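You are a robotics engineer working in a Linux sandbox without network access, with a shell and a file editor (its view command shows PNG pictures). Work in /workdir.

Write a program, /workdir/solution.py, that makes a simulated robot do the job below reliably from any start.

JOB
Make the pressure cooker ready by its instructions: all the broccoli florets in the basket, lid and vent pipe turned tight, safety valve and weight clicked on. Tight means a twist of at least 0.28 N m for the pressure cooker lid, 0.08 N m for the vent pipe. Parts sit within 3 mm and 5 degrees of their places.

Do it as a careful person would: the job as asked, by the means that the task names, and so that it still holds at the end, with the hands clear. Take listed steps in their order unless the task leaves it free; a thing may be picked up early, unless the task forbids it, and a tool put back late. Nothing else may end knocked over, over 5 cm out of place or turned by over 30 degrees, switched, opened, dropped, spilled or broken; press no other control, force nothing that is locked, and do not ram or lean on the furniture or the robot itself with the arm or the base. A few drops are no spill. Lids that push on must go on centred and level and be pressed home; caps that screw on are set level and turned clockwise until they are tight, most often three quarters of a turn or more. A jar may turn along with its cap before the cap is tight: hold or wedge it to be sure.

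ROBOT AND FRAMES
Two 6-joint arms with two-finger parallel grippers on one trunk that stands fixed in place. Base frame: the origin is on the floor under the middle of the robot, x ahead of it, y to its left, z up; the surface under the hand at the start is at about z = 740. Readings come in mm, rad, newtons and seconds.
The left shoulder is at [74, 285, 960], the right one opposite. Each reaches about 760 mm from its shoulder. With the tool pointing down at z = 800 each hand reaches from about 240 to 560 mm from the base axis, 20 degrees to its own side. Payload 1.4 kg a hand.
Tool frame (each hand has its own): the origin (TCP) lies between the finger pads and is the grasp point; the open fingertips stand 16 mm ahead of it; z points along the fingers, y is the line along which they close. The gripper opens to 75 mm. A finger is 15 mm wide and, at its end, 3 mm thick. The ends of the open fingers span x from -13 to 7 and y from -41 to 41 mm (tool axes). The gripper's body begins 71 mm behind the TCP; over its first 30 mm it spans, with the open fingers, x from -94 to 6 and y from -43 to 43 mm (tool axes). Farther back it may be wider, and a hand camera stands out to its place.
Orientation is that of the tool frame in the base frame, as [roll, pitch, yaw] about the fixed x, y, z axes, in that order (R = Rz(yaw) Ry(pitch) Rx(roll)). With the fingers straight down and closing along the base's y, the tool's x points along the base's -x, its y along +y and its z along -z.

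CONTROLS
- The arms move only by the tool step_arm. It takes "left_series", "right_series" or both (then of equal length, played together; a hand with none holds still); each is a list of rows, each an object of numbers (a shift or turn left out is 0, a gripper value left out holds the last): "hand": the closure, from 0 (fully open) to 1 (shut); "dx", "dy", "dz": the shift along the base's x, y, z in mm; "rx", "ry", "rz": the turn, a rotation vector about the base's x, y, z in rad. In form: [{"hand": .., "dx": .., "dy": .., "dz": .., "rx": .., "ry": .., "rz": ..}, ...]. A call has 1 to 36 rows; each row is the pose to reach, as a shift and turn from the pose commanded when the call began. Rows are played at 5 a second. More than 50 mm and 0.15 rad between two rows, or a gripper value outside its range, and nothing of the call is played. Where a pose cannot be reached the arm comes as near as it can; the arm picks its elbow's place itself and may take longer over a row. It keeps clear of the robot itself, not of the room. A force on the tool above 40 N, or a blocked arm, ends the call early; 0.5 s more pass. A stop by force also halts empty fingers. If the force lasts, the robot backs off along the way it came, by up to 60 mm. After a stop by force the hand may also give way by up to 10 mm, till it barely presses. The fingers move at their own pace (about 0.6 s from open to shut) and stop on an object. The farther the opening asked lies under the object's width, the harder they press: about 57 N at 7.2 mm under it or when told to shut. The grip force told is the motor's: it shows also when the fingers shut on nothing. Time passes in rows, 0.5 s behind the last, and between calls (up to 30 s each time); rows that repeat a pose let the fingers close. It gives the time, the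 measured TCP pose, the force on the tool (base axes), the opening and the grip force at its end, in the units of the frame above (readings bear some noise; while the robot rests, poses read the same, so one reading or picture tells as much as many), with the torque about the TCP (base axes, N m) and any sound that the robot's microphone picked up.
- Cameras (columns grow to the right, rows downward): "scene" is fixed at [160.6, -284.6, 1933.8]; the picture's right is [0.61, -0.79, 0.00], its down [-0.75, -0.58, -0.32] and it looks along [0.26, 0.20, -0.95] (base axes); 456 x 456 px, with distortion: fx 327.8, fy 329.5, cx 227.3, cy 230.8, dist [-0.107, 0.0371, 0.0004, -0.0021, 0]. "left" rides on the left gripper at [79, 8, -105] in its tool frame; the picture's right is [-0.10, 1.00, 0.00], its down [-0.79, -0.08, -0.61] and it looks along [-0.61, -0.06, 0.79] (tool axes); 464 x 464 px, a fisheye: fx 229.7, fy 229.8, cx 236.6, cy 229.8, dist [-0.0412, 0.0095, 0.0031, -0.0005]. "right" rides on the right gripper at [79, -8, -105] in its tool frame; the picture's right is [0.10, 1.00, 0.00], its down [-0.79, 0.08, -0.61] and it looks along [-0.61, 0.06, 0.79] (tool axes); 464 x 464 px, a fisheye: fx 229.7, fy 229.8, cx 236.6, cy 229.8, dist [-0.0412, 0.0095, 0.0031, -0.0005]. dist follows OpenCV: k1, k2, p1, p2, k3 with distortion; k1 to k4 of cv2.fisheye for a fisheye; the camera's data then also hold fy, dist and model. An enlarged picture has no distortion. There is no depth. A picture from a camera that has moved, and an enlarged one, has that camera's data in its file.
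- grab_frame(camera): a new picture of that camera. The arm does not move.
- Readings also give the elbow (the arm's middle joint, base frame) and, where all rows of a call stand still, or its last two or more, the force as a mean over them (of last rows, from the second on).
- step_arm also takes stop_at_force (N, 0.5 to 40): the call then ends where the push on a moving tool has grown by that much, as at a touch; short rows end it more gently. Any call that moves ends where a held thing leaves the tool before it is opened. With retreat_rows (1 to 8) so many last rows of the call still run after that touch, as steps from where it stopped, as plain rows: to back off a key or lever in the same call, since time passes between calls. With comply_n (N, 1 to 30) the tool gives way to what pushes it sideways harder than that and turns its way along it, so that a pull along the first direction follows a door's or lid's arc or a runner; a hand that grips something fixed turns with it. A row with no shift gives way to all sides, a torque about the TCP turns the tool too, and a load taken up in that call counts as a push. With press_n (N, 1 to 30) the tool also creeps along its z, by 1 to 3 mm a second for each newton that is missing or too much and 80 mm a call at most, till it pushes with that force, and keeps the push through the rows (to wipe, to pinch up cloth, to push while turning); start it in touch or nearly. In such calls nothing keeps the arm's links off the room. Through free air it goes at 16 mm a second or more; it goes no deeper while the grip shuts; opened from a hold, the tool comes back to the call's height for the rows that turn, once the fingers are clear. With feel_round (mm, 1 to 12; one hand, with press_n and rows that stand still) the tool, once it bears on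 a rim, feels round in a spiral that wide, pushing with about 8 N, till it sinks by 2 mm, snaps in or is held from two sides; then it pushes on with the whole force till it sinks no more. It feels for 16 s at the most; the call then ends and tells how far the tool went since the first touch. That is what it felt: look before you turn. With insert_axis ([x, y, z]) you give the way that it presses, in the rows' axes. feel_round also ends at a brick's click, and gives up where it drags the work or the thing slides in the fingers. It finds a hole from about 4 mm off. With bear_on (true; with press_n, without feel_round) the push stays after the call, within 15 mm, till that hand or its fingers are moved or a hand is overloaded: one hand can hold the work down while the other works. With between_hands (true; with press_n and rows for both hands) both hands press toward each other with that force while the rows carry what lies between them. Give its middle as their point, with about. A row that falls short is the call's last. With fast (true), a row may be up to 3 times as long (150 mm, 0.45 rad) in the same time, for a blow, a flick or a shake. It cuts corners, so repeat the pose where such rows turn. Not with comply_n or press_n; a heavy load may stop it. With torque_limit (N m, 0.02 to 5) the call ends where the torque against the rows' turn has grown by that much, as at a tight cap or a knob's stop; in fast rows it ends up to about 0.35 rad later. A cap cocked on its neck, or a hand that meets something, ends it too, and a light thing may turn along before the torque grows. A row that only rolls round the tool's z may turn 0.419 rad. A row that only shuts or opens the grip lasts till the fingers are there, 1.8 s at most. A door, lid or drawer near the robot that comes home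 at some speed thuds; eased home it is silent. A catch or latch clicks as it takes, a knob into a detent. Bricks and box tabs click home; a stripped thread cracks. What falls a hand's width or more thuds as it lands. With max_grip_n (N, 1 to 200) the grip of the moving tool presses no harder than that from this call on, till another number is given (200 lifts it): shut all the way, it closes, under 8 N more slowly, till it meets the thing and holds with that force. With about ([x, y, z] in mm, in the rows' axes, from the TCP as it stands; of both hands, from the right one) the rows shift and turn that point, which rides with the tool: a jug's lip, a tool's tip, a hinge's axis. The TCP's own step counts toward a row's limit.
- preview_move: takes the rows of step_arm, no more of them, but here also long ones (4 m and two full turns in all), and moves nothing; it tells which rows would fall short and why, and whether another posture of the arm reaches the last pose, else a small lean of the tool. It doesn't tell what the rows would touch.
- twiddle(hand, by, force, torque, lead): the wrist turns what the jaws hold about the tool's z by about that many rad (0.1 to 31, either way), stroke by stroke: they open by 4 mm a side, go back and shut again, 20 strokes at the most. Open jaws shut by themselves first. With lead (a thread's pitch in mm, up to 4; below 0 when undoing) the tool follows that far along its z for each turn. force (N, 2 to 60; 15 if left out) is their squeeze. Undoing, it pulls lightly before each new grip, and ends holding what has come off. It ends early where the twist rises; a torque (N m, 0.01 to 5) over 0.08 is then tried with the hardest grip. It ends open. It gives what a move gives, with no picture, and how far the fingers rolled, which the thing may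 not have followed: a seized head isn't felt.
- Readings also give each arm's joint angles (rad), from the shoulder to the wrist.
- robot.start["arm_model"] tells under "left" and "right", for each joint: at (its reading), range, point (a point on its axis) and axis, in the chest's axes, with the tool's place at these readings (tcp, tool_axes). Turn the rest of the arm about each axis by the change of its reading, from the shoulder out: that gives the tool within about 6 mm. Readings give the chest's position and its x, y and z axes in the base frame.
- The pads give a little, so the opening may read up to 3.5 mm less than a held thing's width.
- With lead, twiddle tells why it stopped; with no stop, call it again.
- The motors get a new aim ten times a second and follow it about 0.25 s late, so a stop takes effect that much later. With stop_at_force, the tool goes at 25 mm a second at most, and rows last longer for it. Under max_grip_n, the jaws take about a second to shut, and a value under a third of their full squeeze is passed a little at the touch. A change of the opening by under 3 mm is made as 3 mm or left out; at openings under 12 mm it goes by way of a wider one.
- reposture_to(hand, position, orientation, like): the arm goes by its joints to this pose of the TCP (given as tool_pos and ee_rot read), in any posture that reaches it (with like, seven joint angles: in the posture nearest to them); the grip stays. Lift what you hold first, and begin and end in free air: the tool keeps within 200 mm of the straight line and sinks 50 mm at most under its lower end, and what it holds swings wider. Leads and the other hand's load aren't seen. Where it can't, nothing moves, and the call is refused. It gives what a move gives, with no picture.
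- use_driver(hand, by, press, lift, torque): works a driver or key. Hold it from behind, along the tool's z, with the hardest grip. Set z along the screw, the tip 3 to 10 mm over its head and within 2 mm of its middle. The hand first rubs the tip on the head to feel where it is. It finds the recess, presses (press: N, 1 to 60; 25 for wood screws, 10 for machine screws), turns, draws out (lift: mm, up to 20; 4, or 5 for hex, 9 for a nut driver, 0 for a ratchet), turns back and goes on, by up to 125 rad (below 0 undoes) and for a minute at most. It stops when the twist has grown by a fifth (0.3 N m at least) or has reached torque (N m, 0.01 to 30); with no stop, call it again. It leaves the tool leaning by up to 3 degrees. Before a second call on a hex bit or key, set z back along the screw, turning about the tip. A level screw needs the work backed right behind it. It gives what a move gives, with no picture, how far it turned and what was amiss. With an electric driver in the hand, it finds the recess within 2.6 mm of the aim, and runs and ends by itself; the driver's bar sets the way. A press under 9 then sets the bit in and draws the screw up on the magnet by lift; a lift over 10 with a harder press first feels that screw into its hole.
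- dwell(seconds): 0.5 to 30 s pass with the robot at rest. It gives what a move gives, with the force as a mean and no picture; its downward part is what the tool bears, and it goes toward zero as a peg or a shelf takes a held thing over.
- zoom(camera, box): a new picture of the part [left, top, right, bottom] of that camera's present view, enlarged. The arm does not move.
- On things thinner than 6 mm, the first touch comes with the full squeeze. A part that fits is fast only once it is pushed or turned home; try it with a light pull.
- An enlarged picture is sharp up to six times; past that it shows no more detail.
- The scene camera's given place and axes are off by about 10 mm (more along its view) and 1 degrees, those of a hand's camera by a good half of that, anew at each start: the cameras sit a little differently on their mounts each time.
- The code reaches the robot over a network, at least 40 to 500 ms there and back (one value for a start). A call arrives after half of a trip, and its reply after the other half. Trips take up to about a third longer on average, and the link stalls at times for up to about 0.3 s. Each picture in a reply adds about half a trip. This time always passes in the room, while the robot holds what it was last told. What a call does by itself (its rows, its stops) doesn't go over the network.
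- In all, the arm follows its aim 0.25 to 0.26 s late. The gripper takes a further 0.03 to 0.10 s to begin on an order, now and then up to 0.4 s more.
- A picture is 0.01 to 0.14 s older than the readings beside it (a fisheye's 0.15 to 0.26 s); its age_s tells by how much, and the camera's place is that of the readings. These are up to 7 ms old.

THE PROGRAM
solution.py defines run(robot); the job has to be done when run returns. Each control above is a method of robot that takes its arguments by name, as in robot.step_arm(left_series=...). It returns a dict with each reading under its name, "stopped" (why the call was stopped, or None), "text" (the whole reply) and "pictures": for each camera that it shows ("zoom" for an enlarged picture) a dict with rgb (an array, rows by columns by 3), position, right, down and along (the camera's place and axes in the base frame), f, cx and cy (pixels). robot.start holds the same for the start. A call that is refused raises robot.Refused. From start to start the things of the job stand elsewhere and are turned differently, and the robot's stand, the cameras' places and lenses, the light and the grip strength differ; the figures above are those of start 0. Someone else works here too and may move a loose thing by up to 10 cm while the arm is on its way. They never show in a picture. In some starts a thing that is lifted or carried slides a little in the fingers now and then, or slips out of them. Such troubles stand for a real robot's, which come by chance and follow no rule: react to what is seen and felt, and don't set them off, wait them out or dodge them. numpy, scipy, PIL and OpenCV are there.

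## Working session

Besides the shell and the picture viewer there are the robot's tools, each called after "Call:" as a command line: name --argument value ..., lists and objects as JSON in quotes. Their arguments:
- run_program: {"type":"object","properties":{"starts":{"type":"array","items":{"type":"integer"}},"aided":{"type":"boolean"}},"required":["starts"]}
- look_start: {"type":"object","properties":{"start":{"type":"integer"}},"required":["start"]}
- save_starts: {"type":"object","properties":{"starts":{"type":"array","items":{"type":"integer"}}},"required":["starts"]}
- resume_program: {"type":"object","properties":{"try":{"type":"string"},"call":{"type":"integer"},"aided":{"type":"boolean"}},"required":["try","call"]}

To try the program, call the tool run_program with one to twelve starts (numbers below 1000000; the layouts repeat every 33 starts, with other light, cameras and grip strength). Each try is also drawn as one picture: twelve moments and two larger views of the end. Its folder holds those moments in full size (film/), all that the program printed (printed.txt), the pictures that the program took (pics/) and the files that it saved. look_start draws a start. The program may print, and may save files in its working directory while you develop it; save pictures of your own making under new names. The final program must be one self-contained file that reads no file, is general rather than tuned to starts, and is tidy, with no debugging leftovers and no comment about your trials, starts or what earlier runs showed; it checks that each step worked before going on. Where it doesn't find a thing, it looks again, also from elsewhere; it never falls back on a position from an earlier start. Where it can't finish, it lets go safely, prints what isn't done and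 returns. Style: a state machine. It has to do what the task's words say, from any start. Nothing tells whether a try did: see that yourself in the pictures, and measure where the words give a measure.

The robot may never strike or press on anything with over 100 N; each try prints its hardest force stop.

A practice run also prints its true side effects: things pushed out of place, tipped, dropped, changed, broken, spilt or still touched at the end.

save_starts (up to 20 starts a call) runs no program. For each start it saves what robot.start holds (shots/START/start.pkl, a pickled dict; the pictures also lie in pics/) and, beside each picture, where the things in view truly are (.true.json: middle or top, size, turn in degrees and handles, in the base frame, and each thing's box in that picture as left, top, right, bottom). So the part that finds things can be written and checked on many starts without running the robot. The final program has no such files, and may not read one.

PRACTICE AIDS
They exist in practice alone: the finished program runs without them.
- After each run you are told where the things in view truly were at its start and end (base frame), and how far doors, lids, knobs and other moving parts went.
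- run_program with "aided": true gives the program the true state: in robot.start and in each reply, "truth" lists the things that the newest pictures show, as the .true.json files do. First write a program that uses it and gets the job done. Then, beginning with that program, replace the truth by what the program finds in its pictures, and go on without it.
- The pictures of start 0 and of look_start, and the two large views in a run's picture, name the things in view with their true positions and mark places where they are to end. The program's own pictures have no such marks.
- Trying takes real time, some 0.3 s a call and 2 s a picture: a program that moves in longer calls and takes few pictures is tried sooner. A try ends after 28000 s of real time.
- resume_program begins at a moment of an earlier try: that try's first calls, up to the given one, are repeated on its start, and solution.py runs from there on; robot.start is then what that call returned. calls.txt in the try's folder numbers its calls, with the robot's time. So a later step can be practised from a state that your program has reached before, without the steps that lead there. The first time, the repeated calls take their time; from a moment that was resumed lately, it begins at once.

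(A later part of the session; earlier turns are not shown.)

```bash
cd /workdir && cat dev/src/80_job.py
```

```text
# ---------------------------------------------------------------- the job's states

TRIVET_SEAT, BASKET_SEAT, RING_SEAT, LID_SEAT = 5.0, 30.0, 110.0, 108.0
PIPE_SEAT, VALVE_SEAT, WEIGHT_SEAT = STUD - 9.5 * UP, SOCKET - 7 * UP, STUD + 6 * UP
STEPS = {"put_trivet": "trivet in the pot", "put_basket": "basket on the trivet", "put_florets": "florets in the basket",
         "put_ring": "sealing ring on the pot", "put_lid": "lid on the pot", "tighten_lid": "lid turned tight",
         "put_pipe": "vent pipe turned tight", "put_valve": "safety valve clicked on", "put_weight": "weight clicked on"}
MOST_TROUBLES = 8


class Job(Bench):
    """Each state does a step, checks it and names the state that comes next."""

    def __init__(self, robot):
        super().__init__(robot)
        self.troubles, self.undone = collections.Counter(), list(STEPS)
        self.way, self.pot_placed, self.aboard, self.greens = None, False, set(), np.zeros((0, 2))

    def next_step(self, done=None):
        self.undone = [step for step in self.undone if step != done]
        return self.undone[0] if self.undone else "finish"

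    def look_around(self):
        self.survey((0, 8, -8)[sum(self.troubles.values()) % 3])
        return "clear_way"

    def loose(self):
        return [thing for thing in self.things[1:] if thing.frame is not None and thing not in self.aboard]

    def clear_way(self):
        self.way, in_the_way = plan_way(self.pot, self.left.reach.foot, self.chart, self.loose())
        keep_off = np.array([[*point, SOLID, 100, 0] for point in self.way] + [[*self.way[-1], SOLID, 145, 0]])
        for thing in in_the_way:
            self.fetch(thing, keep_off=keep_off)
        return "slide_pot"

    def slide_pot(self):
        arm, pot = self.left, self.pot
        for _ in range(6):
            self.pot_placed = flat_distance(pot.place, self.way[-1]) < 12
            if self.pot_placed:
                return self.next_step()
            way = self.way[min(np.argmin(np.linalg.norm(self.way - pot.place[:2], axis=1)) + 1, len(self.way) - 1):]
            swing = wrap(2 * (arm.reach.bearing(way[-1]) - heading(pot.frame[:, 0]))) / 2
            frames = np.array([pot.frame] + [shifted(turned(pot.frame, turn(share * swing * UP)), [*(point - pot.place[:2]), 0])
                                             for point, share in zip(way, np.linspace(0, 1, len(way) + 1)[1:])])
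            grips, drawbacks, _ = (np.array(part) for part in zip(*pot.grips()))
            grips = (spun(np.eye(4), ALL_ROUND)[:, None] @ grips).reshape(-1, 4, 4)
            tools = frames[:, None] @ grips
            costs = effort(arm, tools, self.room(pot), pot.opening)
            reached = np.sum(np.cumsum(costs, 0) < np.inf, 0)
            pulling = np.mean(np.sum(unit(np.diff(frames[:, :2, 3], axis=0))[:, None]
                                     * unit(tools[1:, :, :2, 3] - frames[1:, None, :2, 3]), 2), 0)
            total = (costs[0] + np.mean(np.where(costs < np.inf, costs, 25), 0) + np.tile(drawbacks, len(ALL_ROUND))
                     - 4 * pulling + np.where(reached > 1, 0, np.inf))
            best = total.argmin()
            if total[best] == np.inf:
                raise Trouble("the pot is out of reach")
            if self.grasp(arm, pot, tools[0, best]):
                arm.follow(list(frames[:reached[best]] @ inverse(frames[0]) @ arm.tool), 60.0)
                self.let_go(arm, pot.release, 60)
                view = self.look_into_pot(15)
                pot.frame = pot.find_turn([view], pot.frame)
        raise Trouble("the pot does not come to its place")

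    def move_pot(self, frame):
        for thing in self.aboard:
            thing.frame = frame @ inverse(self.pot.frame) @ thing.frame
        self.pot.frame = frame

    def over_pot(self, thing):
        return thing.frame is not None and flat_distance(thing.place, self.pot.place) < self.pot.radius

    def look_down(self, place):
        """A picture from straight over that place."""
        arm = self.left
        tools = spun(pose(place), ALL_ROUND) @ grip([60, 0, 0], 85, 0)
        cost = effort(arm, tools, self.room(), FULL_OPENING) + [gap(tool, arm.tool)[1] for tool in tools]
        self.use(arm)
        arm.travel(arm.drawn_in(tools[cost.argmin()]), self.room(), FULL_OPENING)
        return arm.view()

    def look_into_pot(self, spread=8):
        """A picture from over the pot's middle, with the pot measured in it."""
        for _ in range(3):
            view = self.look_down(self.pot.middle)
            frame = self.pot.measure(view, spread)
            if frame is not None:
                self.move_pot(frame)
                return view
            before, spread = self.pot.frame, 15
            self.search(self.left, self.pot)
            frame, self.pot.frame = self.pot.frame, before
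            self.move_pot(frame)
        raise Trouble("the pot cannot be made out")

    def sight_pot(self):
        """Measure the pot past the thing in the left hand."""
        view = self.left.view()
        self.check_hold(self.left, view)
        frame = self.pot.measure(view.past(self.left.held), 4)
        if frame is None:
            raise Trouble("the pot is not where it was")
        return frame

    def bring_to_pot(self, thing, seats, drop):
        """Set a thing on one of those seats in the pot's frame, letting go that high over it."""
        arm, pot = self.left, self.pot
        self.fetch(thing, pot.frame @ raised(seats, max(drop, 0)))
        seat = raised(inverse(pot.frame) @ self.easiest(arm, pot.frame @ raised(seats, drop)), -drop)
        depth = max(pot.top - seat[2, 3], 10)
        arm.travel(arm.drawn_in(pot.frame @ raised(seat, depth + 14) @ inverse(arm.hold)), self.room())
        for _ in range(3):
            self.move_pot(self.sight_pot())
            goal = pot.frame @ raised(seat, depth + 8)
            miss = flat_distance(apply(inverse(goal), thing.place), (0, 0))
            arm.settle(goal @ inverse(arm.hold), 40.0)
            if miss < 1.2:
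                break
        if depth > 20:
            arm.settle(pot.frame @ raised(seat, depth / 2) @ inverse(arm.hold), 40.0)
        return self.leave_in_pot(thing, pot.frame @ raised(seat, drop) @ inverse(arm.hold))

    def leave_in_pot(self, thing, tool):
        arm = self.left
        arm.line(tool, 25.0, stop_at_force=14)
        if arm.opening < thing.width[0] or gap(arm.tool, tool)[0] > 8:
            raise Trouble("the %s did not get to its seat" % thing.name)
        tool = arm.tool
        self.let_go(arm, thing.release, self.under_brim(tool))
        return tool

    def under_brim(self, tool):
        """How far the tool has to rise to be clear of the pot."""
        return max(self.pot.place[2] + self.pot.top + 35 - tool[2, 3], 30)

    def put_in_pot(self, thing, height, drop, play):
        """Seat a round thing in the pot, and shift it until it is seen to be in the middle, within that play."""
        arm, pot = self.left, self.pot
        tool = None if self.over_pot(thing) else self.bring_to_pot(thing, spun(pose(height * UP), ALL_ROUND), drop)
        for _ in range(5):
            view = self.look_into_pot()
            thing.frame = shifted(thing.frame, (pot.place[2] + height - thing.place[2]) * UP)
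            thing.frame = thing.measure(view, 15 if tool is None else 5)
            if thing.frame is None:
                raise Trouble("the %s is not in the pot" % thing.name)
            local = inverse(pot.frame) @ thing.frame
            print("   seated", thing.name, local[:3, 3], np.degrees(tilt_of(local)))
            if norm(local[:2, 3]) < play and tilt_of(local) < rad(3) and abs(local[2, 3] - height) < 6:
                return self.aboard.add(thing)
            if tool is None:
                tools = (thing.stances(raised(thing.frame, max(drop, 0)))[:, None]
                         @ np.array([one for one, _, fitting in thing.grips() if fitting])).reshape(-1, 4, 4)
                tool = tools[effort(arm, tools, self.room(thing), thing.release).argmin()]
            arm.travel(arm.drawn_in(raised(tool, self.under_brim(tool))), self.room(thing), thing.release)
            arm.settle(raised(tool, 1 if drop < 0 else -0.5), 50.0)
            arm.shut(thing.squeeze)
            shift = -pot.frame[:3, :2] @ local[:2, 3]
            arm.held, arm.hold, arm.lifted = thing, inverse(arm.tool) @ thing.frame, False
            tool = shifted(arm.tool, shift)
            arm.steer(raised(arm.tool, 4), 20.0)
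            arm.settle(raised(tool, 4), 20.0, 0.4)
            tool = self.leave_in_pot(thing, raised(tool, -1 if drop < 0 else 0.5))
        raise Trouble("the %s does not sit in the middle of the pot" % thing.name)

    def put_trivet(self):
        self.put_in_pot(self.trivet, TRIVET_SEAT, -1.0, 1.9)
        return self.next_step("put_trivet")

    def put_basket(self):
        self.put_in_pot(self.basket, BASKET_SEAT, -1.0, 1.6)
        return self.next_step("put_basket")

    def greens_in_basket(self):
        """The points of a 2 mm grid in the pot's frame at which the basket shows broccoli."""
        view = self.look_into_pot()
        grid = np.mgrid[-70:71:2, -70:71:2, BASKET_SEAT + 24:BASKET_SEAT + 25].T.reshape(-1, 3)
        grid = grid[np.hypot(grid[:, 0], grid[:, 1]) < 64]
        tint = tints(view.sample(view.sharp, view.project(apply(self.pot.frame, grid)))) - self.left.table_tint
        return grid[Floret.coloured(tint), :2]

    def put_florets(self):
        floret = next((one for one in self.florets if one not in self.aboard), None)
        if floret is None:
            return self.next_step("put_florets")
        if not self.over_pot(floret):
            ahead = self.left.reach.bearing(self.pot.place) - heading(self.pot.frame[:, 0])
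            slots = spun(np.eye(4), ahead + rad([0, 115, -115, 130, -130, 90, -90, 150, -150, 60, -60, 180, 30, -30]))
            slots = slots @ pose([-33, 0, BASKET_SEAT + 3])
            crowding = [np.sum(np.linalg.norm(self.greens - slot[:2, 3], axis=1) < 27) // 8 for slot in slots]
            self.bring_to_pot(floret, spun(np.eye(4), rad([-6, 0, 6])) @ slots[np.argmin(crowding)], 10.0)
        before, self.greens = self.greens, self.greens_in_basket()
        print("   greens", len(self.greens) * 4)
        if 4 * (len(self.greens) - len(before)) < Floret.area[0]:
            floret.frame, floret.fitted = None, False
            raise Trouble("the floret is not in the basket")
        self.aboard.add(floret)
        return "put_florets"

    def put_ring(self):
        self.put_in_pot(self.ring, RING_SEAT, 2.5, 2.4)
        return self.next_step("put_ring")

    def put_lid(self):
        if not self.over_pot(self.lid):
            self.lower_lid()
        before = self.pot.frame
        self.lid.level = before[2, 3] + LID_SEAT
        self.lid.frame = shifted(self.lid.frame, (self.lid.level - self.lid.place[2]) * UP)
        self.look_at_lid()
        local = inverse(before) @ self.lid.frame
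        if norm(local[:2, 3]) < 6 and local[2, 3] < LID_SEAT + 4.5 and tilt_of(local) < rad(2.5):
            return self.next_step("put_lid")
        self.move_pot(before)
        self.fetch(self.lid, keep_off=self.pot.obstacles())
        self.undone.insert(0, "put_ring")
        raise Trouble("the lid lay askew")

    def lower_lid(self):
        arm, pot, lid = self.left, self.pot, self.lid
        seats = spun(pose(LID_SEAT * UP), ALL_ROUND)
        self.fetch(lid, pot.frame @ seats)
        seat = inverse(pot.frame) @ self.easiest(arm, pot.frame @ seats)
        tool = pot.frame @ raised(seat, 35) @ inverse(arm.hold)
        aside = np.array([shifted(tool, side * tool[:3, 1]) for side in (-120, 120)])
        arm.travel(aside[np.argmin(effort(arm, aside, self.room(), lid.release))], self.room())
        frame = self.sight_pot()
        print("   pot past lid", frame[:3, 3] - pot.place)
        if flat_distance(frame[:3, 3], pot.place) > 4:
            self.move_pot(frame)
        arm.travel(pot.frame @ raised(seat, 30) @ inverse(arm.hold), self.room())
        self.check_hold(arm)
        arm.settle(pot.frame @ raised(seat, 16) @ inverse(arm.hold), 30.0, 0.6)
        arm.line(pot.frame @ raised(seat, -2) @ inverse(arm.hold), 12.0, stop_at_force=14)
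        height = apply(inverse(pot.frame), (arm.tool @ arm.hold)[:3, 3])[2]
        print("   lid down at", height, arm.force, arm.stopped)
        if arm.opening < lid.width[0] or height > LID_SEAT + 4.5:
            raise Trouble("the lid does not go down over the rim")
        self.let_go(arm, lid.release)

    def look_at_lid(self):
        """Measure the lid on the pot from above."""
        lid = self.lid
        for _ in range(3):
            view = self.look_down(lid.middle + 20 * UP)
            frame = lid.measure(view, 12)
            if frame is not None:
                lid.frame = lid.find_turn([view], frame)
                self.move_pot(shifted(self.pot.frame, (lid.place - self.pot.place) * [1, 1, 0]))
                print("   lid", lid.place - self.pot.place, np.degrees(tilt_of(lid.frame)), np.degrees(heading(lid.frame[:, 0])))
                return
            self.search(self.left, lid)
        raise Trouble("the lid cannot be made out")

    def wound_back(self, thing, opening):
        """The upright grip on a thing that leaves the wrist most room to turn it clockwise, and that room."""
        arm = self.left
        tools = spun(levelled(thing.frame), rad(np.arange(0, 360, 5))) @ thing.grip(0)
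        free = effort(arm, tools, self.room(thing), opening) < np.inf
        room = np.array([np.argmin(np.r_[np.roll(free, -index - 1)[::-1], False]) for index in range(len(free))])
        if room.max() < 6:
            raise Trouble("there is no room to turn the " + thing.name)
        return tools[room.argmax()], rad(5) * (room.max() - 1)

    def tighten(self, thing, torques, press, step, least_turn):
        """Turn a thing clockwise, stroke by stroke, until it twice resists with the stroke's torque."""
        arm = self.left
        for torque in torques:
            tool, room = self.wound_back(thing, thing.opening)
            if not self.grasp(arm, thing, tool):
                raise Trouble("the %s is not where it was" % thing.name)
            made = arm.twist(thing.place, room - rad(15), step, press_n=press, torque_limit=torque)
            thing.wound += made
            print("   twisted", np.degrees(made), np.degrees(room), np.degrees(thing.wound))
            if "torque" in str(arm.stopped):
                made = arm.twist(thing.place, rad(15), rad(1.5), press_n=press, torque_limit=torque * (1 if thing.wound > least_turn else 1.4))
                thing.wound += made
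                print("   again", np.degrees(made))
            tight = "torque" in str(arm.stopped)
            self.let_go(arm, thing.release, 30)
            if tight:
                return
        raise Trouble("the %s does not get tight" % thing.name)

    def tighten_lid(self):
        self.tighten(self.lid, (0.45, 0.45, 0.36, 0.36), 28, rad(4), rad(50))
        self.look_at_lid()
        return self.next_step("tighten_lid")

    def sight_lid(self, *covers):
        frame = self.lid.measure(self.left.view().past(*covers), 8)
        if frame is None:
            raise Trouble("the lid is not where it was")
        self.lid.frame = frame

    def line_up(self, thing, mark, edges, mouth):
        """Hold a fitting over the mouth of its seat, by pictures that show both it and a mark on the lid.

        Mark and mouth are frames on the lid. Gives the fitting's frame at the mouth.
        """
        arm, lid = self.left, self.lid
        arm.travel(lid.frame @ raised(mouth, 19) @ inverse(arm.hold), self.room())
        thing.frame = arm.tool @ arm.hold
        self.sight_lid(thing)
        for _ in range(6):
            view = arm.close_view(apply(lid.frame @ mouth, 14 * UP), 30)
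            self.check_hold(arm, view)
            found = fit(view.past(thing), edges, lid.frame @ mark, leeway(2.5, 0.4, 0.004, 0.15), 3)
            if found.score > 0.3 and found.seen > 0.3:
                swing = heading(apply(inverse(lid.frame), found.place)) - heading(mark[:3, 3])
                lid.frame = spun(lid.frame, [swing])[0]
                lid.frame = shifted(lid.frame, found.place - (lid.frame @ mark)[:3, 3])
            miss = inverse(lid.frame @ mouth) @ thing.frame
            print("   miss", miss[:3, 3], np.degrees(miss[:2, 2]), round(found.score, 2))
            if norm(miss[:2, 3]) < 0.7 and tilt_of(miss) < rad(1.5):
                break
            arm.steer(lid.frame @ raised(mouth, 15) @ inverse(arm.hold), 20.0)
        return lid.frame @ mouth

    def put_on_lid(self, thing, mark, edges, mouth, depth):
        """Fetch a fitting and slide it that deep onto its seat, of which the mouth is a point on the lid."""
        arm, lid = self.left, self.lid
        mouths = spun(pose(mouth), ALL_ROUND)
        self.fetch(thing, lid.frame @ raised(mouths, -depth))
        clicks = arm.clicks
        mouth = raised(inverse(lid.frame) @ self.easiest(arm, lid.frame @ raised(mouths, -depth)), depth)
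        for attempt in range(4):
            goal = self.line_up(thing, mark, edges, mouth)
            arm.settle(raised(goal, 3) @ inverse(arm.hold), 20.0, 0.6, 2)
            if attempt:
                arm.line(goal @ inverse(arm.hold), 10.0)
                arm.play([arm.tool] * 3, press_n=8, feel_round=3)
            else:
                arm.line(raised(goal, -depth) @ inverse(arm.hold), 10.0, stop_at_force=12)
            thing.frame = arm.tool @ arm.hold
            self.sight_lid(thing)
            self.check_hold(arm)
            local = apply(inverse(lid.frame @ mouth), thing.place)
            say(arm, "on lid %s" % local)
            if local[2] < -depth / 2 and norm(local[:2]) < 3:
                thing.clicked = arm.clicks > clicks
                return self.let_go(arm, thing.release, 30)
            arm.line(raised(arm.tool, 15), 20.0)
        raise Trouble("the %s does not go onto its seat" % thing.name)

    def sits_on_lid(self, thing, seat, above):
        """Whether a look from close by shows the fitting upright on that point of the lid, or up to so much above."""
        arm, lid = self.left, self.lid
        if not self.over_pot(thing):
            return False
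        axes = levelled(thing.frame)[:3, :3]
        thing.frame = pose(apply(lid.frame, seat), axes)
        tools = spun(thing.frame, ALL_ROUND) @ thing.grip(0)
        cost = effort(arm, tools, self.room(thing), thing.opening) + [3 * gap(tool, arm.tool)[1] for tool in tools]
        arm.travel(raised(tools[cost.argmin()], 36), self.room(), thing.opening)
        self.sight_lid()
        thing.frame = pose(apply(lid.frame, seat + above / 2 * UP), axes)
        view = arm.close_view(thing.middle, 30)
        found = max((fit(view, thing.edges, frame, leeway(1.5, 1 + above / 2, 0.02, 0.2), 4, thing.pivot)
                     for frame in spun(thing.frame, rad([0, 20, 40]))), key=lambda one: one.score)
        local = apply(inverse(lid.frame), found.place) - seat
        print("   sits", thing.name, local, np.degrees(tilt_of(found.frame)), round(found.score, 2))
        sits = found.score > thing.least_score and norm(local[:2]) < 3 and -3.5 < local[2] < above + 2.5
        if sits:
            thing.frame, thing.level, thing.fitted = found.frame, found.place[2], True
        elif not thing.clicked and thing.wound < np.pi:
            thing.frame, thing.fitted = None, False
        return sits

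    def put_pipe(self):
        if not self.sits_on_lid(self.pipe, PIPE_SEAT, 5) and self.pipe.wound < np.pi:
            self.pipe.wound = 0.0
            self.put_on_lid(self.pipe, pose(STUD), stud_edges, STUD, 5.3)
            return "put_pipe"
        self.tighten(self.pipe, [0.12] * 12, 5, rad(8), 4 * np.pi)
        self.look_at_lid()
        if not self.sits_on_lid(self.pipe, PIPE_SEAT, 0):
            raise Trouble("the vent pipe is not screwed down")
        return self.next_step("put_pipe")

    def click_on(self, thing, seat):
        """Press a fitting home with the shut fingertips, and listen for its click."""
        arm = self.left
        tools = spun(levelled(thing.frame), ALL_ROUND) @ grip([1, 0, thing.top], FINGERTIP, 0)
        cost = effort(arm, tools, self.room(thing), 0.0) + [3 * gap(tool, arm.tool)[1] for tool in tools]
        tool, clicks = tools[cost.argmin()], arm.clicks
        arm.travel(raised(tool, 14), self.room(), 0.0)
        arm.settle(raised(tool, 4), 20.0, 0.7)
        arm.line(tool, 10.0)
        for force in (20, 30, 30):
            arm.play([arm.tool] * 12, press_n=force)
            say(arm, "pressed")
            thing.clicked |= arm.clicks > clicks
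            if thing.clicked:
                break
        arm.line(raised(tool, 15), 20.0)
        if not self.sits_on_lid(thing, seat, 0) or not thing.clicked:
            raise Trouble("the %s has not clicked on" % thing.name)

    def put_valve(self):
        if not self.sits_on_lid(self.valve, VALVE_SEAT, 3) and not self.valve.clicked:
            self.put_on_lid(self.valve, pose(SOCKET), socket_edges, SOCKET, 4.5)
            return "put_valve"
        self.click_on(self.valve, VALVE_SEAT)
        return self.next_step("put_valve")

    def put_weight(self):
        if not self.sits_on_lid(self.weight, WEIGHT_SEAT, 4) and not self.weight.clicked:
            mark = pose(PIPE_SEAT, levelled(inverse(self.lid.frame) @ self.pipe.frame)[:3, :3])
            self.put_on_lid(self.weight, mark, pipe_edges, PIPE_SEAT + self.pipe.top * UP, 13.0)
            return "put_weight"
        self.click_on(self.weight, WEIGHT_SEAT)
        return self.next_step("put_weight")

    def recover(self):
        """Free the hands, see where the pot is now, and take up the work again."""
        for arm in self.arms:
            self.free_hand(arm)
        if self.chart is None:
            return "look_around"
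        if "put_lid" not in self.undone:
            self.look_at_lid()
        elif not self.over_pot(self.lid):
            if not self.pot_placed:
                return "clear_way"
            self.look_into_pot()
            if "put_ring" in self.undone and flat_distance(self.pot.place, self.way[-1]) > 25:
                return "clear_way"
        return self.next_step()

    def finish(self):
        """Bring the hands clear and tell how far the job has got."""
        for arm in self.arms:
            with contextlib.suppress(Trouble):
                self.free_hand(arm)
            with contextlib.suppress(Trouble):
                self.park(arm)
        print("Not done: " + ", ".join(STEPS[step] for step in self.undone) if self.undone else "Done.")
        return None


def carry_out(job, state):
    while state is not None:
        try:
            state = getattr(job, state)()
        except Trouble as trouble:
            print("Trouble: %s." % trouble)
            job.troubles[job.next_step()] += 1
            state = "recover" if job.troubles[job.next_step()] < MOST_TROUBLES else "finish"


def run(robot):
    carry_out(Job(robot), "look_around")
```

```bash
cd /workdir && cat dev/src/00_head.py dev/src/10_geom.py dev/src/20_kin.py dev/src/30_view.py
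```

```text
"""Assemble the pressure cooker by its instruction card, as a state machine.

The arms' readings are some degrees off, so every fine move is steered by the hand camera:
models of the parts are fitted to its pictures and the hand moves relative to what it sees.
Lengths are in mm, angles in rad, poses are 4 x 4 matrices in the base frame.
"""
import collections
import contextlib
import copy
import functools
import re

import cv2
import numpy as np
from scipy import ndimage
from scipy.spatial.transform import Rotation

rad = np.radians
TABLE = 740.0
UP = np.array([0.0, 0.0, 1.0])


# ---------------------------------------------------------------- geometry

class Trouble(Exception):
    """A step did not work out."""


def norm(v):
    return float(np.linalg.norm(v))


def unit(v):
    v = np.asarray(v, float)
    return v / (np.linalg.norm(v, axis=-1, keepdims=True) + 1e-12)


def wrap(angle):
    return (angle + np.pi) % (2 * np.pi) - np.pi


def heading(v):
    return float(np.arctan2(v[1], v[0]))


def toward(angle):
    return np.array([np.cos(angle), np.sin(angle), 0.0])


def turn(vector):
    return cv2.Rodrigues(np.asarray(vector, float))[0]


def turn_vector(matrix):
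    return Rotation.from_matrix(matrix).as_rotvec()


def turn_onto(a, b):
    """The shortest turn that takes direction a to direction b."""
    axis = np.cross(a, b)
    return turn(unit(axis) * np.arctan2(norm(axis), np.dot(a, b)))


def pose(place, axes=None):
    result = np.eye(4)
    result[:3, 3] = place
    if axes is not None:
        result[:3, :3] = axes
    return result


def inverse(frame):
    return pose(-frame[:3, :3].T @ frame[:3, 3], frame[:3, :3].T)


def spun(frame, angles):
    """The frame turned about its own z by each of the angles."""
    return frame @ np.array([pose(np.zeros(3), turn(angle * UP)) for angle in angles])


def apply(frame, points):
    return np.asarray(points, float) @ frame[:3, :3].T + frame[:3, 3]


def shifted(frame, shift):
    return pose(frame[:3, 3] + shift, frame[:3, :3])


def raised(frame, height):
    return pose(height * UP) @ frame


def backed(tool, distance):
    return tool @ pose(-distance * UP)


def turned(frame, matrix, about=None):
    """The frame turned by a matrix in the base's axes, about a point or its own origin."""
    about = frame[:3, 3] if about is None else about
    return pose(about + matrix @ (frame[:3, 3] - about), matrix @ frame[:3, :3])


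def blend(a, b, share):
    matrix = turn(share * turn_vector(b[:3, :3] @ a[:3, :3].T))
    return pose(a[:3, 3] + share * (b[:3, 3] - a[:3, 3]), matrix @ a[:3, :3])


def gap(a, b):
    """Distance and angle between two poses."""
    return norm(a[:3, 3] - b[:3, 3]), norm(turn_vector(a[:3, :3] @ b[:3, :3].T))


def levelled(frame, axis=UP):
    """The frame with its z turned onto the axis."""
    return turned(frame, turn_onto(frame[:3, 2], axis))


def tilt_of(frame):
    return float(np.arccos(np.clip(frame[2, 2], -1, 1)))


def flat_distance(a, b):
    return norm(np.subtract(a[:2], b[:2]))


def tool_axes(yaw, lean=0.0, lean_to=None):
    """Fingers down with the camera looking toward yaw, then leaning to point toward lean_to."""
    lean_to = yaw if lean_to is None else lean_to
    return turn(lean * toward(lean_to - np.pi / 2)) @ turn(yaw * UP) @ np.diag([-1.0, 1.0, -1.0])


def circle(radius, height=0.0, count=24, centre=(0.0, 0.0)):
    angle = np.arange(count) * 2 * np.pi / count
    return np.stack([centre[0] + radius * np.cos(angle), centre[1] + radius * np.sin(angle),
                     np.full(count, float(height))], 1)


# ---------------------------------------------------------------- the arm's reach and the hand's shape

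UPPER_ARM, FOREARM, FOREARM_BEND, SHOULDER_OUT = 264.0, 252.2, 0.240, 20.0
WRIST_DROP, HAND_LENGTH, HAND_CRANK = 73.9, 166.4, 45.0
FINGERTIP = 16.0
FULL_OPENING = 75.0


class Reach:
    """Where one arm can put its tool. A posture is azimuth, radius, height, pitch, side lean and roll."""

    def __init__(self, foot):
        self.foot = np.array(foot, float)

    def distance(self, place):
        return flat_distance(place, self.foot)

    def bearing(self, place):
        return heading(np.subtract(place[:2], self.foot[:2]))

    def posture(self, tools):
        cross = tools[..., :3, :] @ [-HAND_CRANK, 0, -HAND_LENGTH, 1] - self.foot
        azimuth = np.arctan2(cross[..., 1], cross[..., 0])
        cos, sin = np.cos(azimuth), np.sin(azimuth)
        x, z = [(cos * tools[..., 0, k] + sin * tools[..., 1, k], cos * tools[..., 1, k] - sin * tools[..., 0, k],
                 tools[..., 2, k]) for k in (0, 2)]
        pitch, side = np.arctan2(z[0], -z[2]), np.arcsin(np.clip(z[1], -1, 1))
        ahead, over = np.cos(pitch) * x[0] + np.sin(pitch) * x[2], np.cos(pitch) * x[2] - np.sin(pitch) * x[0]
        roll = np.arctan2(-np.cos(side) * x[1] - np.sin(side) * over, -ahead)
        return np.array([azimuth, np.hypot(cross[..., 0], cross[..., 1]), cross[..., 2], pitch, side, roll])

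    def tool(self, posture):
        azimuth, radius, height, pitch, side, roll = posture
        axes = turn(azimuth * UP) @ turn([0, -pitch, 0]) @ turn([side, 0, 0]) @ tool_axes(roll)
        cross = self.foot + radius * toward(azimuth) + height * UP
        return pose(cross + axes @ [HAND_CRANK, 0, HAND_LENGTH], axes)

    @staticmethod
    def fold(radius, height, pitch):
        """The wrist's place out from and over the shoulder, the upper arm's angle and the elbow's bend."""
        out = radius - WRIST_DROP * np.sin(pitch) - SHOULDER_OUT
        up = height + WRIST_DROP * np.cos(pitch)
        cosine = (out ** 2 + up ** 2 - UPPER_ARM ** 2 - FOREARM ** 2) / (2 * UPPER_ARM * FOREARM)
        bend = np.arccos(np.clip(cosine, -1, 1))
        shoulder = np.arctan2(out, up) - np.arctan2(FOREARM * np.sin(bend), UPPER_ARM + FOREARM * np.cos(bend))
        return out, up, shoulder, bend

    def joints(self, tool):
        """A point on each joint's axis, and the axis."""
        azimuth, radius, height, pitch, _, _ = self.posture(tool)
        out, up, shoulder, _ = self.fold(radius, height, pitch)
        ahead, across = toward(azimuth), toward(azimuth + np.pi / 2)
        root = self.foot + SHOULDER_OUT * ahead
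        cross = self.foot + radius * ahead + height * UP
        return [(self.foot, UP), (root, across),
                (root + UPPER_ARM * (np.sin(shoulder) * ahead + np.cos(shoulder) * UP), across),
                (root + out * ahead + up * UP, across),
                (cross, np.cos(pitch) * ahead + np.sin(pitch) * UP), (cross, tool[:3, 2])]

    def slack(self, tools):
        """How far the poses are inside the arm's limits, in mm (a hundredth of a rad counts as one)."""
        _, radius, height, pitch, side, roll = self.posture(tools)
        out, up, shoulder, bend = self.fold(radius, height, pitch)
        elbow = bend + FOREARM_BEND
        wrist = np.pi - pitch - shoulder - elbow
        joints = np.min([2.95 - elbow, shoulder + 0.6, 1.51 - abs(wrist), 1.35 - abs(side), 1.96 - abs(roll)], 0)
        return np.min([UPPER_ARM + FOREARM - 7 - np.hypot(out, up), out - 110, 100 * joints], 0)


def hand_shape(opening):
    """Balls (x, y, z, radius, allowance) in the tool frame that fill the fingers, the gripper's body and the camera.

    The allowance counts as clearance: the fingertips are placed better than the rest and have to come close.
    """
    balls = []
    for side in (-1, 1):
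        for x, z, thick, radius in ((-2, 13, 3, 3), (2, 2, 5, 4), (-9, 2, 5, 4), (0, -16, 12, 6), (-17, -16, 10, 6),
                                    (-2, -38, 22, 9), (-38, -38, 16, 8), (-8, -60, 34, 10), (-45, -60, 30, 10),
                                    (-66, -56, 16, 8), (-86, -70, 20, 9)):
            balls.append((x, side * (opening / 2 + max(thick - radius, radius / 2)), z, radius))
        balls += [(x, side * 32, -88, 13) for x in (-6, -44, -82)]
    balls += [(-44, 0, -120, 32), (-44, 0, -166, 34), (-90, 0, -180, 40), (-44, 0, -230, 45)]
    balls += [(x, 0, -135 + 0.16 * (x + 16), 8) for x in (0, 20, 40, 60)] + [(88, 0, -116, 26)]
    balls = np.array(balls, float)
    return np.column_stack([balls, np.clip(0.15 * (balls[:, 2] + 30), 0, 6)])


def hand_blocks(opening):
    """Convex blocks in the tool frame that cover what the hand camera sees of its own hand."""
    tip = [(7, 0, 17), (8, 2, 15), (8.5, 6.5, -13.5), (8.5, 0, -13.5), (-5, 0, 17), (-19, 0, 0), (-31, 0, -13.5)]
    root = [(8.5, 6.5, -13.5), (8.5, 0, -13.5), (-31, 0, -13.5), (9.5, 22.5, -52), (10, 26, -68), (10, 0, -68),
            (-44, 0, -29.5), (-90, 0, -68), (-90, 20, -68)]
    blocks = [(np.array(block) + [0, opening / 2, 0]) * [1, side, 1] for block in (tip, root) for side in (-1, 1)]
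    for xs, ys, zs in (((-94, 10), (-50, 50), (-105, -60)), ((-76, -10), (-34, 34), (-190, -100))):
        blocks.append(np.array([(x, y, z) for x in xs for y in ys for z in zs], float))
    return blocks


# ---------------------------------------------------------------- pictures

class View:
    """One picture of a hand camera, with the camera's and the tool's pose at that moment."""

    def __init__(self, picture, arm):
        self.rgb = np.asarray(picture["rgb"])
        self.size = self.rgb.shape[0]
        self.focal = np.array([picture["f"], picture.get("fy", picture["f"])], float)
        self.centre = np.array([picture["cx"], picture["cy"]], float)
        self.fisheye = np.array(picture["dist"], float) if picture.get("model") == "fisheye" else None
        self.arm, self.reading, self.opening = arm, arm.reading, arm.opening
        self.aim()

    def aim(self):
        """Take the poses from the arm's present calibration."""
        self.tool = self.arm.actual(self.reading)
        self.camera = self.arm.camera(self.tool)
        self.eye = self.camera[:3, 3]

    def spread(self, angle):
        square = angle * angle
        k = self.fisheye
        return 1 + square * (k[0] + square * (k[1] + square * (k[2] + square * k[3])))

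    def project(self, points):
        local = (np.asarray(points, float) - self.eye) @ self.camera[:3, :3]
        if self.fisheye is None:
            flat = local[..., :2] / np.maximum(local[..., 2:], 1.0)
        else:
            off = np.linalg.norm(local[..., :2], axis=-1, keepdims=True) + 1e-9
            angle = np.arctan2(off, local[..., 2:])
            flat = local[..., :2] / off * angle * self.spread(angle)
        return flat * self.focal + self.centre

    def rays(self, pixels):
        flat = (np.asarray(pixels, float) - self.centre) / self.focal
        if self.fisheye is None:
            local = np.concatenate([flat, np.ones_like(flat[..., :1])], -1)
        else:
            off = np.linalg.norm(flat, axis=-1, keepdims=True) + 1e-9
            angle = off
            for _ in range(6):
                angle = off / self.spread(angle)
            local = np.concatenate([flat / off * np.sin(angle), np.cos(angle)], -1)
        return unit(local) @ self.camera[:3, :3].T

    def on_level(self, pixels, height):
        rays = self.rays(pixels)
        return self.eye + rays * (height - self.eye[2]) / np.minimum(rays[..., 2:], -1e-3)

    def sample(self, image, pixels):
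        pixels = np.asarray(pixels, np.float32)
        flat = pixels.reshape(-1, pixels.shape[-2], 2)
        values = cv2.remap(image, flat[..., 0], flat[..., 1], cv2.INTER_LINEAR, borderMode=cv2.BORDER_REPLICATE)
        return values.reshape(pixels.shape[:-1] + image.shape[2:])

    def logs(self, blur):
        return np.log(cv2.GaussianBlur(self.rgb.astype(np.float32), (0, 0), blur) + 8)

    def covered(self, bodies):
        """The pixels that convex bodies, given by their corners, take up."""
        mask = np.zeros((self.size, self.size), np.uint8)
        for corners in bodies:
            pixels = np.clip(self.project(corners), -20000, 20000)
            cv2.fillConvexPoly(mask, cv2.convexHull(np.round(pixels).astype(np.int32)), 1)
        return mask > 0

    def past(self, *things):
        """The same picture without the parts that those things hide."""
        view = copy.copy(self)
        view.clear = self.clear * ~self.covered([body for thing in things for body in thing.solids()])
        return view

    def clear(self):
        """1 where the picture shows the room, 0 on the hand itself and outside the lens's circle."""
        shares = np.linspace(0, 1, 5)[:, None, None, None]
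        blocks = [(block[:, None] + shares * (block - block[:, None])).reshape(-1, 3) for block in hand_blocks(self.opening)]
        mask = (~self.covered([apply(self.tool, block) for block in blocks])).astype(np.uint8)
        if self.fisheye is not None:
            rows, columns = np.indices(mask.shape)
            mask[np.hypot(columns - self.centre[0], rows - self.centre[1]) > 1.03 * self.focal[0]] = 0
        return cv2.erode(mask, np.ones((5, 5), np.uint8), borderType=cv2.BORDER_CONSTANT, borderValue=0)

    def shows(self, pixels):
        columns, rows = np.moveaxis(np.clip(np.round(pixels), 0, self.size - 1).astype(int), -1, 0)
        return self.clear[rows, columns] > 0

    def sharp(self):
        return self.logs(0.7 if self.focal[0] < 500 else 1.1)
```

```bash
cd /workdir && cat dev/src/35_fit.py dev/src/40_parts.py
```

```text
# ---------------------------------------------------------------- fitting edge models to pictures

# What changes in the logarithms of red, green and blue on leaving a thing across its edge.
ANY = (0.0, 0.0, 0.0)
GREY = (1.0, 0.0, -1.0)
DARK = (0.6, 0.3, 0.0)
BRIGHT = (-0.2, -0.3, -0.5)
BLUE = (0.7, 0.0, -0.7)
RED = (-0.7, 0.7, 0.0)
BRASS = (0.0, -1.0, 1.0)


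def edges(points, along, outward, colour, weight=1.0):
    """Rows of point, tangent, outward direction, colour change and weight, in a thing's own frame."""
    rows = np.empty((len(points), 13))
    rows[:, :3], rows[:, 3:6], rows[:, 6:9], rows[:, 9:12], rows[:, 12] = points, along, outward, colour, weight
    return rows


def rim(radius, height, colour, count=60, weight=1.0, centre=(0.0, 0.0)):
    outward = circle(1.0, 0.0, count)
    return edges(circle(radius, height, count, centre), np.cross(UP, outward), outward, colour, weight)


def wire(middles, along, thickness, eye, colour, weight=1.0):
    """Both flanks of a round wire, as seen from the eye."""
    side = unit(np.cross(along, middles - eye))
    return np.vstack([edges(middles + sign * thickness / 2 * side, along, sign * side, colour, weight)
                      for sign in (-1, 1)])


def hoop(radius, height, thickness, eye, colour, count=60, weight=1.0):
    along = np.cross(UP, circle(1.0, 0.0, count))
    return wire(circle(radius, height, count), along, thickness, eye, colour, weight)


def turned_body(profile, centre=(0.0, 0.0), count=48):
    return np.vstack([circle(radius, height, count, centre) for radius, height in profile])


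def as_seen(points, eye, toward_point):
    """The points on a picture plane across the line of sight."""
    local = (points - eye) @ turn_onto(UP, unit(toward_point - eye))
    return (1000 * local[:, :2] / np.maximum(local[:, 2:], 1.0)).astype(np.float32)


def outline(body, eye, colour, count=48, weight=1.0):
    """The outline of a convex body, given by its corners, as seen from the eye."""
    middle = body.mean(0)
    flat = as_seen(body, eye, middle)
    order = cv2.convexHull(flat, returnPoints=False)[:, 0]
    order = np.r_[order, order[0]]
    run = np.r_[0, np.cumsum(np.linalg.norm(np.diff(flat[order], axis=0), axis=1))]
    at = np.interp((np.arange(count) + 0.5) / count * run[-1], run, np.arange(len(order)))
    a, b = body[order[at.astype(int)]], body[order[at.astype(int) + 1]]
    points = a + (at % 1)[:, None] * (b - a)
    return edges(points, unit(b - a), unit(points - middle), colour, weight)


def not_behind(rows, body, eye, margin=6.0):
    """The rows that a convex body does not cover."""
    middle = body.mean(0)
    hull = cv2.convexHull(as_seen(body, eye, middle))
    depth = [cv2.pointPolygonTest(hull, (float(x), float(y)), True) for x, y in as_seen(rows[:, :3], eye, middle)]
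    return rows[np.array(depth) < -margin] if len(rows) else rows


def seen_through(rows, radius, height, eye):
    """The rows that show through a round opening."""
    share = (height - rows[:, 2:3]) / (eye[2] - rows[:, 2:3])
    return rows[np.linalg.norm(rows[:, :2] + share * (eye[:2] - rows[:, :2]), axis=1) < radius]


class Probe:
    """The picture's edges near a model's edges: where they lie across them, and how each shift moves the model."""

    def __init__(self, view, rows, frame, reach, pivot):
        points = apply(frame, rows[:, :3])
        pixels = view.project(points)
        slopes = np.stack([view.project(points + 0.1 * axis) - pixels for axis in np.eye(3)], 2) / 0.1
        along = unit(np.einsum("nij,nj->ni", slopes, rows[:, 3:6] @ frame[:3, :3].T))
        outward = np.einsum("nij,nj->ni", slopes, rows[:, 6:9] @ frame[:3, :3].T)
        normal = along[:, ::-1] * [1, -1]
        normal *= np.where(np.sum(normal * outward, 1, keepdims=True) < 0, -1, 1)
        push = np.einsum("ni,nij->nj", normal, slopes)
        self.jacobian = np.hstack([push, np.cross(points - pivot, push)])
        self.weight = rows[:, 12] * view.shows(pixels)
        self.seen = self.weight.sum() / max(rows[:, 12].sum(), 1e-6)

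        offsets = np.arange(-reach - 2, reach + 3)
        across = pixels[:, None] + offsets[:, None] * normal[:, None]
        values = sum(view.sample(view.sharp, across + step * along[:, None]) for step in (-1.5, 0, 1.5)) / 3
        change = values[:, 2:] - values[:, :-2]
        signed = np.einsum("nkc,nc->nk", change, rows[:, 9:12])
        response = np.where(rows[:, 9:12].any(1)[:, None], signed, np.linalg.norm(change, axis=2) * 0.45)
        before, middle, after = response[:, :-2], response[:, 1:-1], response[:, 2:]
        peaks = np.where((middle > before) & (middle >= after) & view.shows(across[:, 2:-2]), middle, 0)
        best = np.argsort(-peaks, 1)[:, :min(6, reach)]
        fine = 0.5 * (before - after) / np.minimum(before - 2 * middle + after, -1e-6)
        self.place = best - reach + np.clip(np.take_along_axis(fine, best, 1), -0.5, 0.5)
        height = np.maximum(np.take_along_axis(peaks, best, 1) - 0.015, 0)
        self.strength = height / (height + 0.06)

    def match(self, change, width):
        return self.strength * np.exp(-0.5 * ((self.place - (self.jacobian @ change)[:, None]) / width) ** 2)

    def scores(self, changes, width):
        grid = np.arange(-60, 61)
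        table = np.max(self.strength[:, None] * np.exp(-0.5 * ((self.place[:, None] - grid[:, None]) / width) ** 2), 2)
        columns = np.clip(np.round(self.jacobian @ changes.T).astype(int) + 60, 0, 120)
        return self.weight @ np.take_along_axis(table, columns, 1) / max(self.weight.sum(), 1e-6)


class Fit:
    """A pose with the mean strength of the edges that bear it out and the share of the model in view."""

    def __init__(self, frame, score, seen):
        self.frame, self.score, self.seen = frame, score, seen
        self.place = frame[:3, 3]


def leeway(across, up, tilt, yaw=0.01):
    """The inverse spread of a guess at a thing that stands on something."""
    return np.diag(np.array([across, across, up, tilt, tilt, yaw], float) ** -2)


def leeway_in_hand(tool, slide, swing):
    """The same for a thing between the fingers, which can slide along them and swing about their closing line."""
    axes = np.kron(np.eye(2), tool[:3, :3])
    return axes @ np.diag(np.array([slide, 1.2, slide, min(swing, 0.03), swing, 0.03], float) ** -2) @ axes.T


def fit(view, model, guess, information, search=0.0, height=0.0):
    """Fit model(eye) from a guess that has some leeway.

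    search is the width in mm over which other starting points are tried; height is that of the pivot.
    """

    def probe(frame, reach):
        rows = model(apply(inverse(frame), view.eye))
        return Probe(view, rows, frame, reach, apply(frame, height * UP))

    def moved(frame, change):
        return shifted(turned(frame, turn(change[3:]), apply(frame, height * UP)), change[:3])

    def offset(frame):
        return np.r_[apply(frame, height * UP) - apply(guess, height * UP),
                     turn_vector(frame[:3, :3] @ guess[:3, :3].T)]

    def refine(frame, widths):
        for width in widths:
            edge, change, off = probe(frame, int(3 * width) + 3), np.zeros(6), offset(frame)
            for _ in range(5):
                match = edge.match(change, width)
                mass = match.sum(1) + 1e-9
                weight = 0.3 * edge.weight * match.max(1) * mass / (mass + 0.1) / width ** 2
                wanted = np.sum(match * edge.place, 1) / mass
                normal = edge.jacobian.T * weight
                change = np.linalg.solve(normal @ edge.jacobian + information,
                                         normal @ wanted - information @ off)
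            frame = moved(frame, change)
        return Fit(frame, edge.weight @ edge.match(change, 1.0).max(1) / max(edge.weight.sum(), 1e-6), edge.seen)

    def scanned(depth):
        """The best starting points at one distance from the eye."""
        frame = shifted(guess, depth * sight[:, 2])
        scale = norm(view.project(pivot + depth * sight[:, 2] + sight[:, 0]) - view.project(pivot))
        reach = int(np.clip(search * scale, 4, 45))
        steps = np.arange(-reach, reach + 1, 1.5) / scale
        grid = np.stack(np.meshgrid(steps, steps, [0.0], indexing="ij"), -1)[:, :, 0] @ sight.T
        changes = np.concatenate([grid, 0 * grid], -1)
        edge = probe(frame, reach + 6)
        scores = edge.scores(changes.reshape(-1, 6), 1.8).reshape(grid.shape[:2]) * min(1, 3 * edge.seen)
        tops = np.argwhere(scores == ndimage.maximum_filter(scores, 5))
        return [(scores[i, j], moved(frame, changes[i, j])) for i, j in tops]

    starts = [guess]
    if search:
        pivot = apply(guess, height * UP)
        sight = turn_onto(UP, unit(pivot - view.eye))
        pixels = view.project(apply(guess, model(apply(inverse(guess), view.eye))[:, :3]))
        step = 3.0 * norm(pivot - view.eye) / np.linalg.norm(pixels - pixels.mean(0), axis=1).mean()
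        count = int(np.clip(round(2 / np.sqrt(information[2, 2]) / step), 0, 7))
        found = sum((scanned(k * step) for k in range(-count, count + 1)), [])
        starts += [frame for _, frame in sorted(found, key=lambda one: -one[0])[:6]]
    rough = [refine(start, (3.0, 2.0, 1.3)) for start in starts]
    best = max(rough, key=lambda one: one.score * one.seen ** 0.25
               - 0.004 * offset(one.frame) @ information @ offset(one.frame))
    return refine(best.frame, (1.0, 0.8))


# ---------------------------------------------------------------- the parts' shapes (origin under the middle, z up)

def finger_edges(opening):
    corners = np.array([(6.6, 0.0, 16.9), (8.1, 1.7, 14.0), (8.7, 6.4, -13.4), (9.5, 21.8, -51.7),
                        (-4.6, 0.0, 16.7), (-19.2, 0.0, 0.0), (-34.0, 0.1, -17.6)])
    rows = []
    for side in (-1, 1):
        points = (corners + [0, opening / 2, 0]) * [1, side, 1]
        for a, b, count, weight, outward in ((0, 1, 4, 3, UP), (1, 2, 14, 1, (0, side, 0)), (2, 3, 24, 1, (0, side, 0)),
                                             (0, 4, 4, 1, (0, -side, 0)), (4, 5, 8, 1, (0, -side, 0)),
                                             (5, 6, 10, 1, (0, -side, 0))):
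            share = (np.arange(count)[:, None] + 0.5) / count
            rows.append(edges(points[a] + share * (points[b] - points[a]), unit(points[b] - points[a]), outward,
                              (0.8, 0.2, -0.3), weight))
    return np.vstack(rows)


def rounded(radius, low, high, edge):
    """The profile of a cylinder whose upper edge is rounded."""
    return [(radius, low), (radius, high - edge), (radius - 0.29 * edge, high - 0.29 * edge), (radius - edge, high)]


VALVE_CAP = turned_body([(7.8, 7.1), (8.65, 7.45)] + rounded(9, 8.3, 20, 1.2))
PIPE_NUT = turned_body([(9.81, 0), (9.81, 12)], count=6)
PIPE_TUBE = turned_body([(4.45, 12), (4.45, 32)], count=32)
WEIGHT_CAP = turned_body([(15, 18), (15, 20)])
WEIGHT_KNOB = turned_body(rounded(9, 23, 33, 2))
STUD, SOCKET = np.array([52.4, 0.0, 35.3]), np.array([-52.4, 0.0, 34.5])
STUD_BODY = turned_body([(4, -9.5), (4, -1), (3, 0)])
SOCKET_BODY = turned_body([(11.5, -9.5), (11.5, -0.5), (11, 0)])
LID_KNOB = turned_body([(22, 36), (22, 56)])
BASKET_KNOB = turned_body([(9, 56), (9, 73)], count=24)


def valve_edges(eye):
    return outline(VALVE_CAP, eye, RED)


def pipe_edges(eye):
    return np.vstack([not_behind(outline(PIPE_NUT, eye, BRASS), PIPE_TUBE, eye),
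                      not_behind(outline(PIPE_TUBE, eye, BRASS, 40), PIPE_NUT, eye)])


def weight_edges(eye):
    return np.vstack([not_behind(outline(WEIGHT_CAP, eye, GREY), WEIGHT_KNOB, eye), outline(WEIGHT_KNOB, eye, ANY, 32)])


def lid_edges(eye):
    return np.vstack([not_behind(rim(97.2, 14, GREY, 90), LID_KNOB, eye), rim(21, 55, ANY, 30)])


def stud_edges(eye):
    return np.vstack([outline(STUD_BODY, eye, ANY, 40), rim(3, 0, ANY, 24)])


def socket_edges(eye):
    return np.vstack([outline(SOCKET_BODY, eye, ANY), rim(7, 0, ANY, 30), rim(5.4, -1.7, (0.3, 0.3, 0.3), 30)])


def pot_edges(eye):
    return np.vstack([rim(92, 113.5, GREY), rim(77, 110, ANY)])


def trivet_edges(eye):
    return np.vstack([hoop(70.5, 23, 4, eye, ANY), rim(11, 25, ANY, 16)])


def basket_edges(eye):
    return np.vstack([rim(73, 40, GREY), rim(70, 40, ANY)])


def ring_edges(eye):
    rows = hoop(83.6, 4.5, 5, eye, BLUE)
    outward = unit(rows[:, :3] * [1, 1, 0])
    rows[:, :3] += 1.5 * np.sign(np.sum(rows[:, 6:9] * outward, 1, keepdims=True)) * outward + 2 * np.sign(rows[:, 8:9]) * UP
    return rows
```

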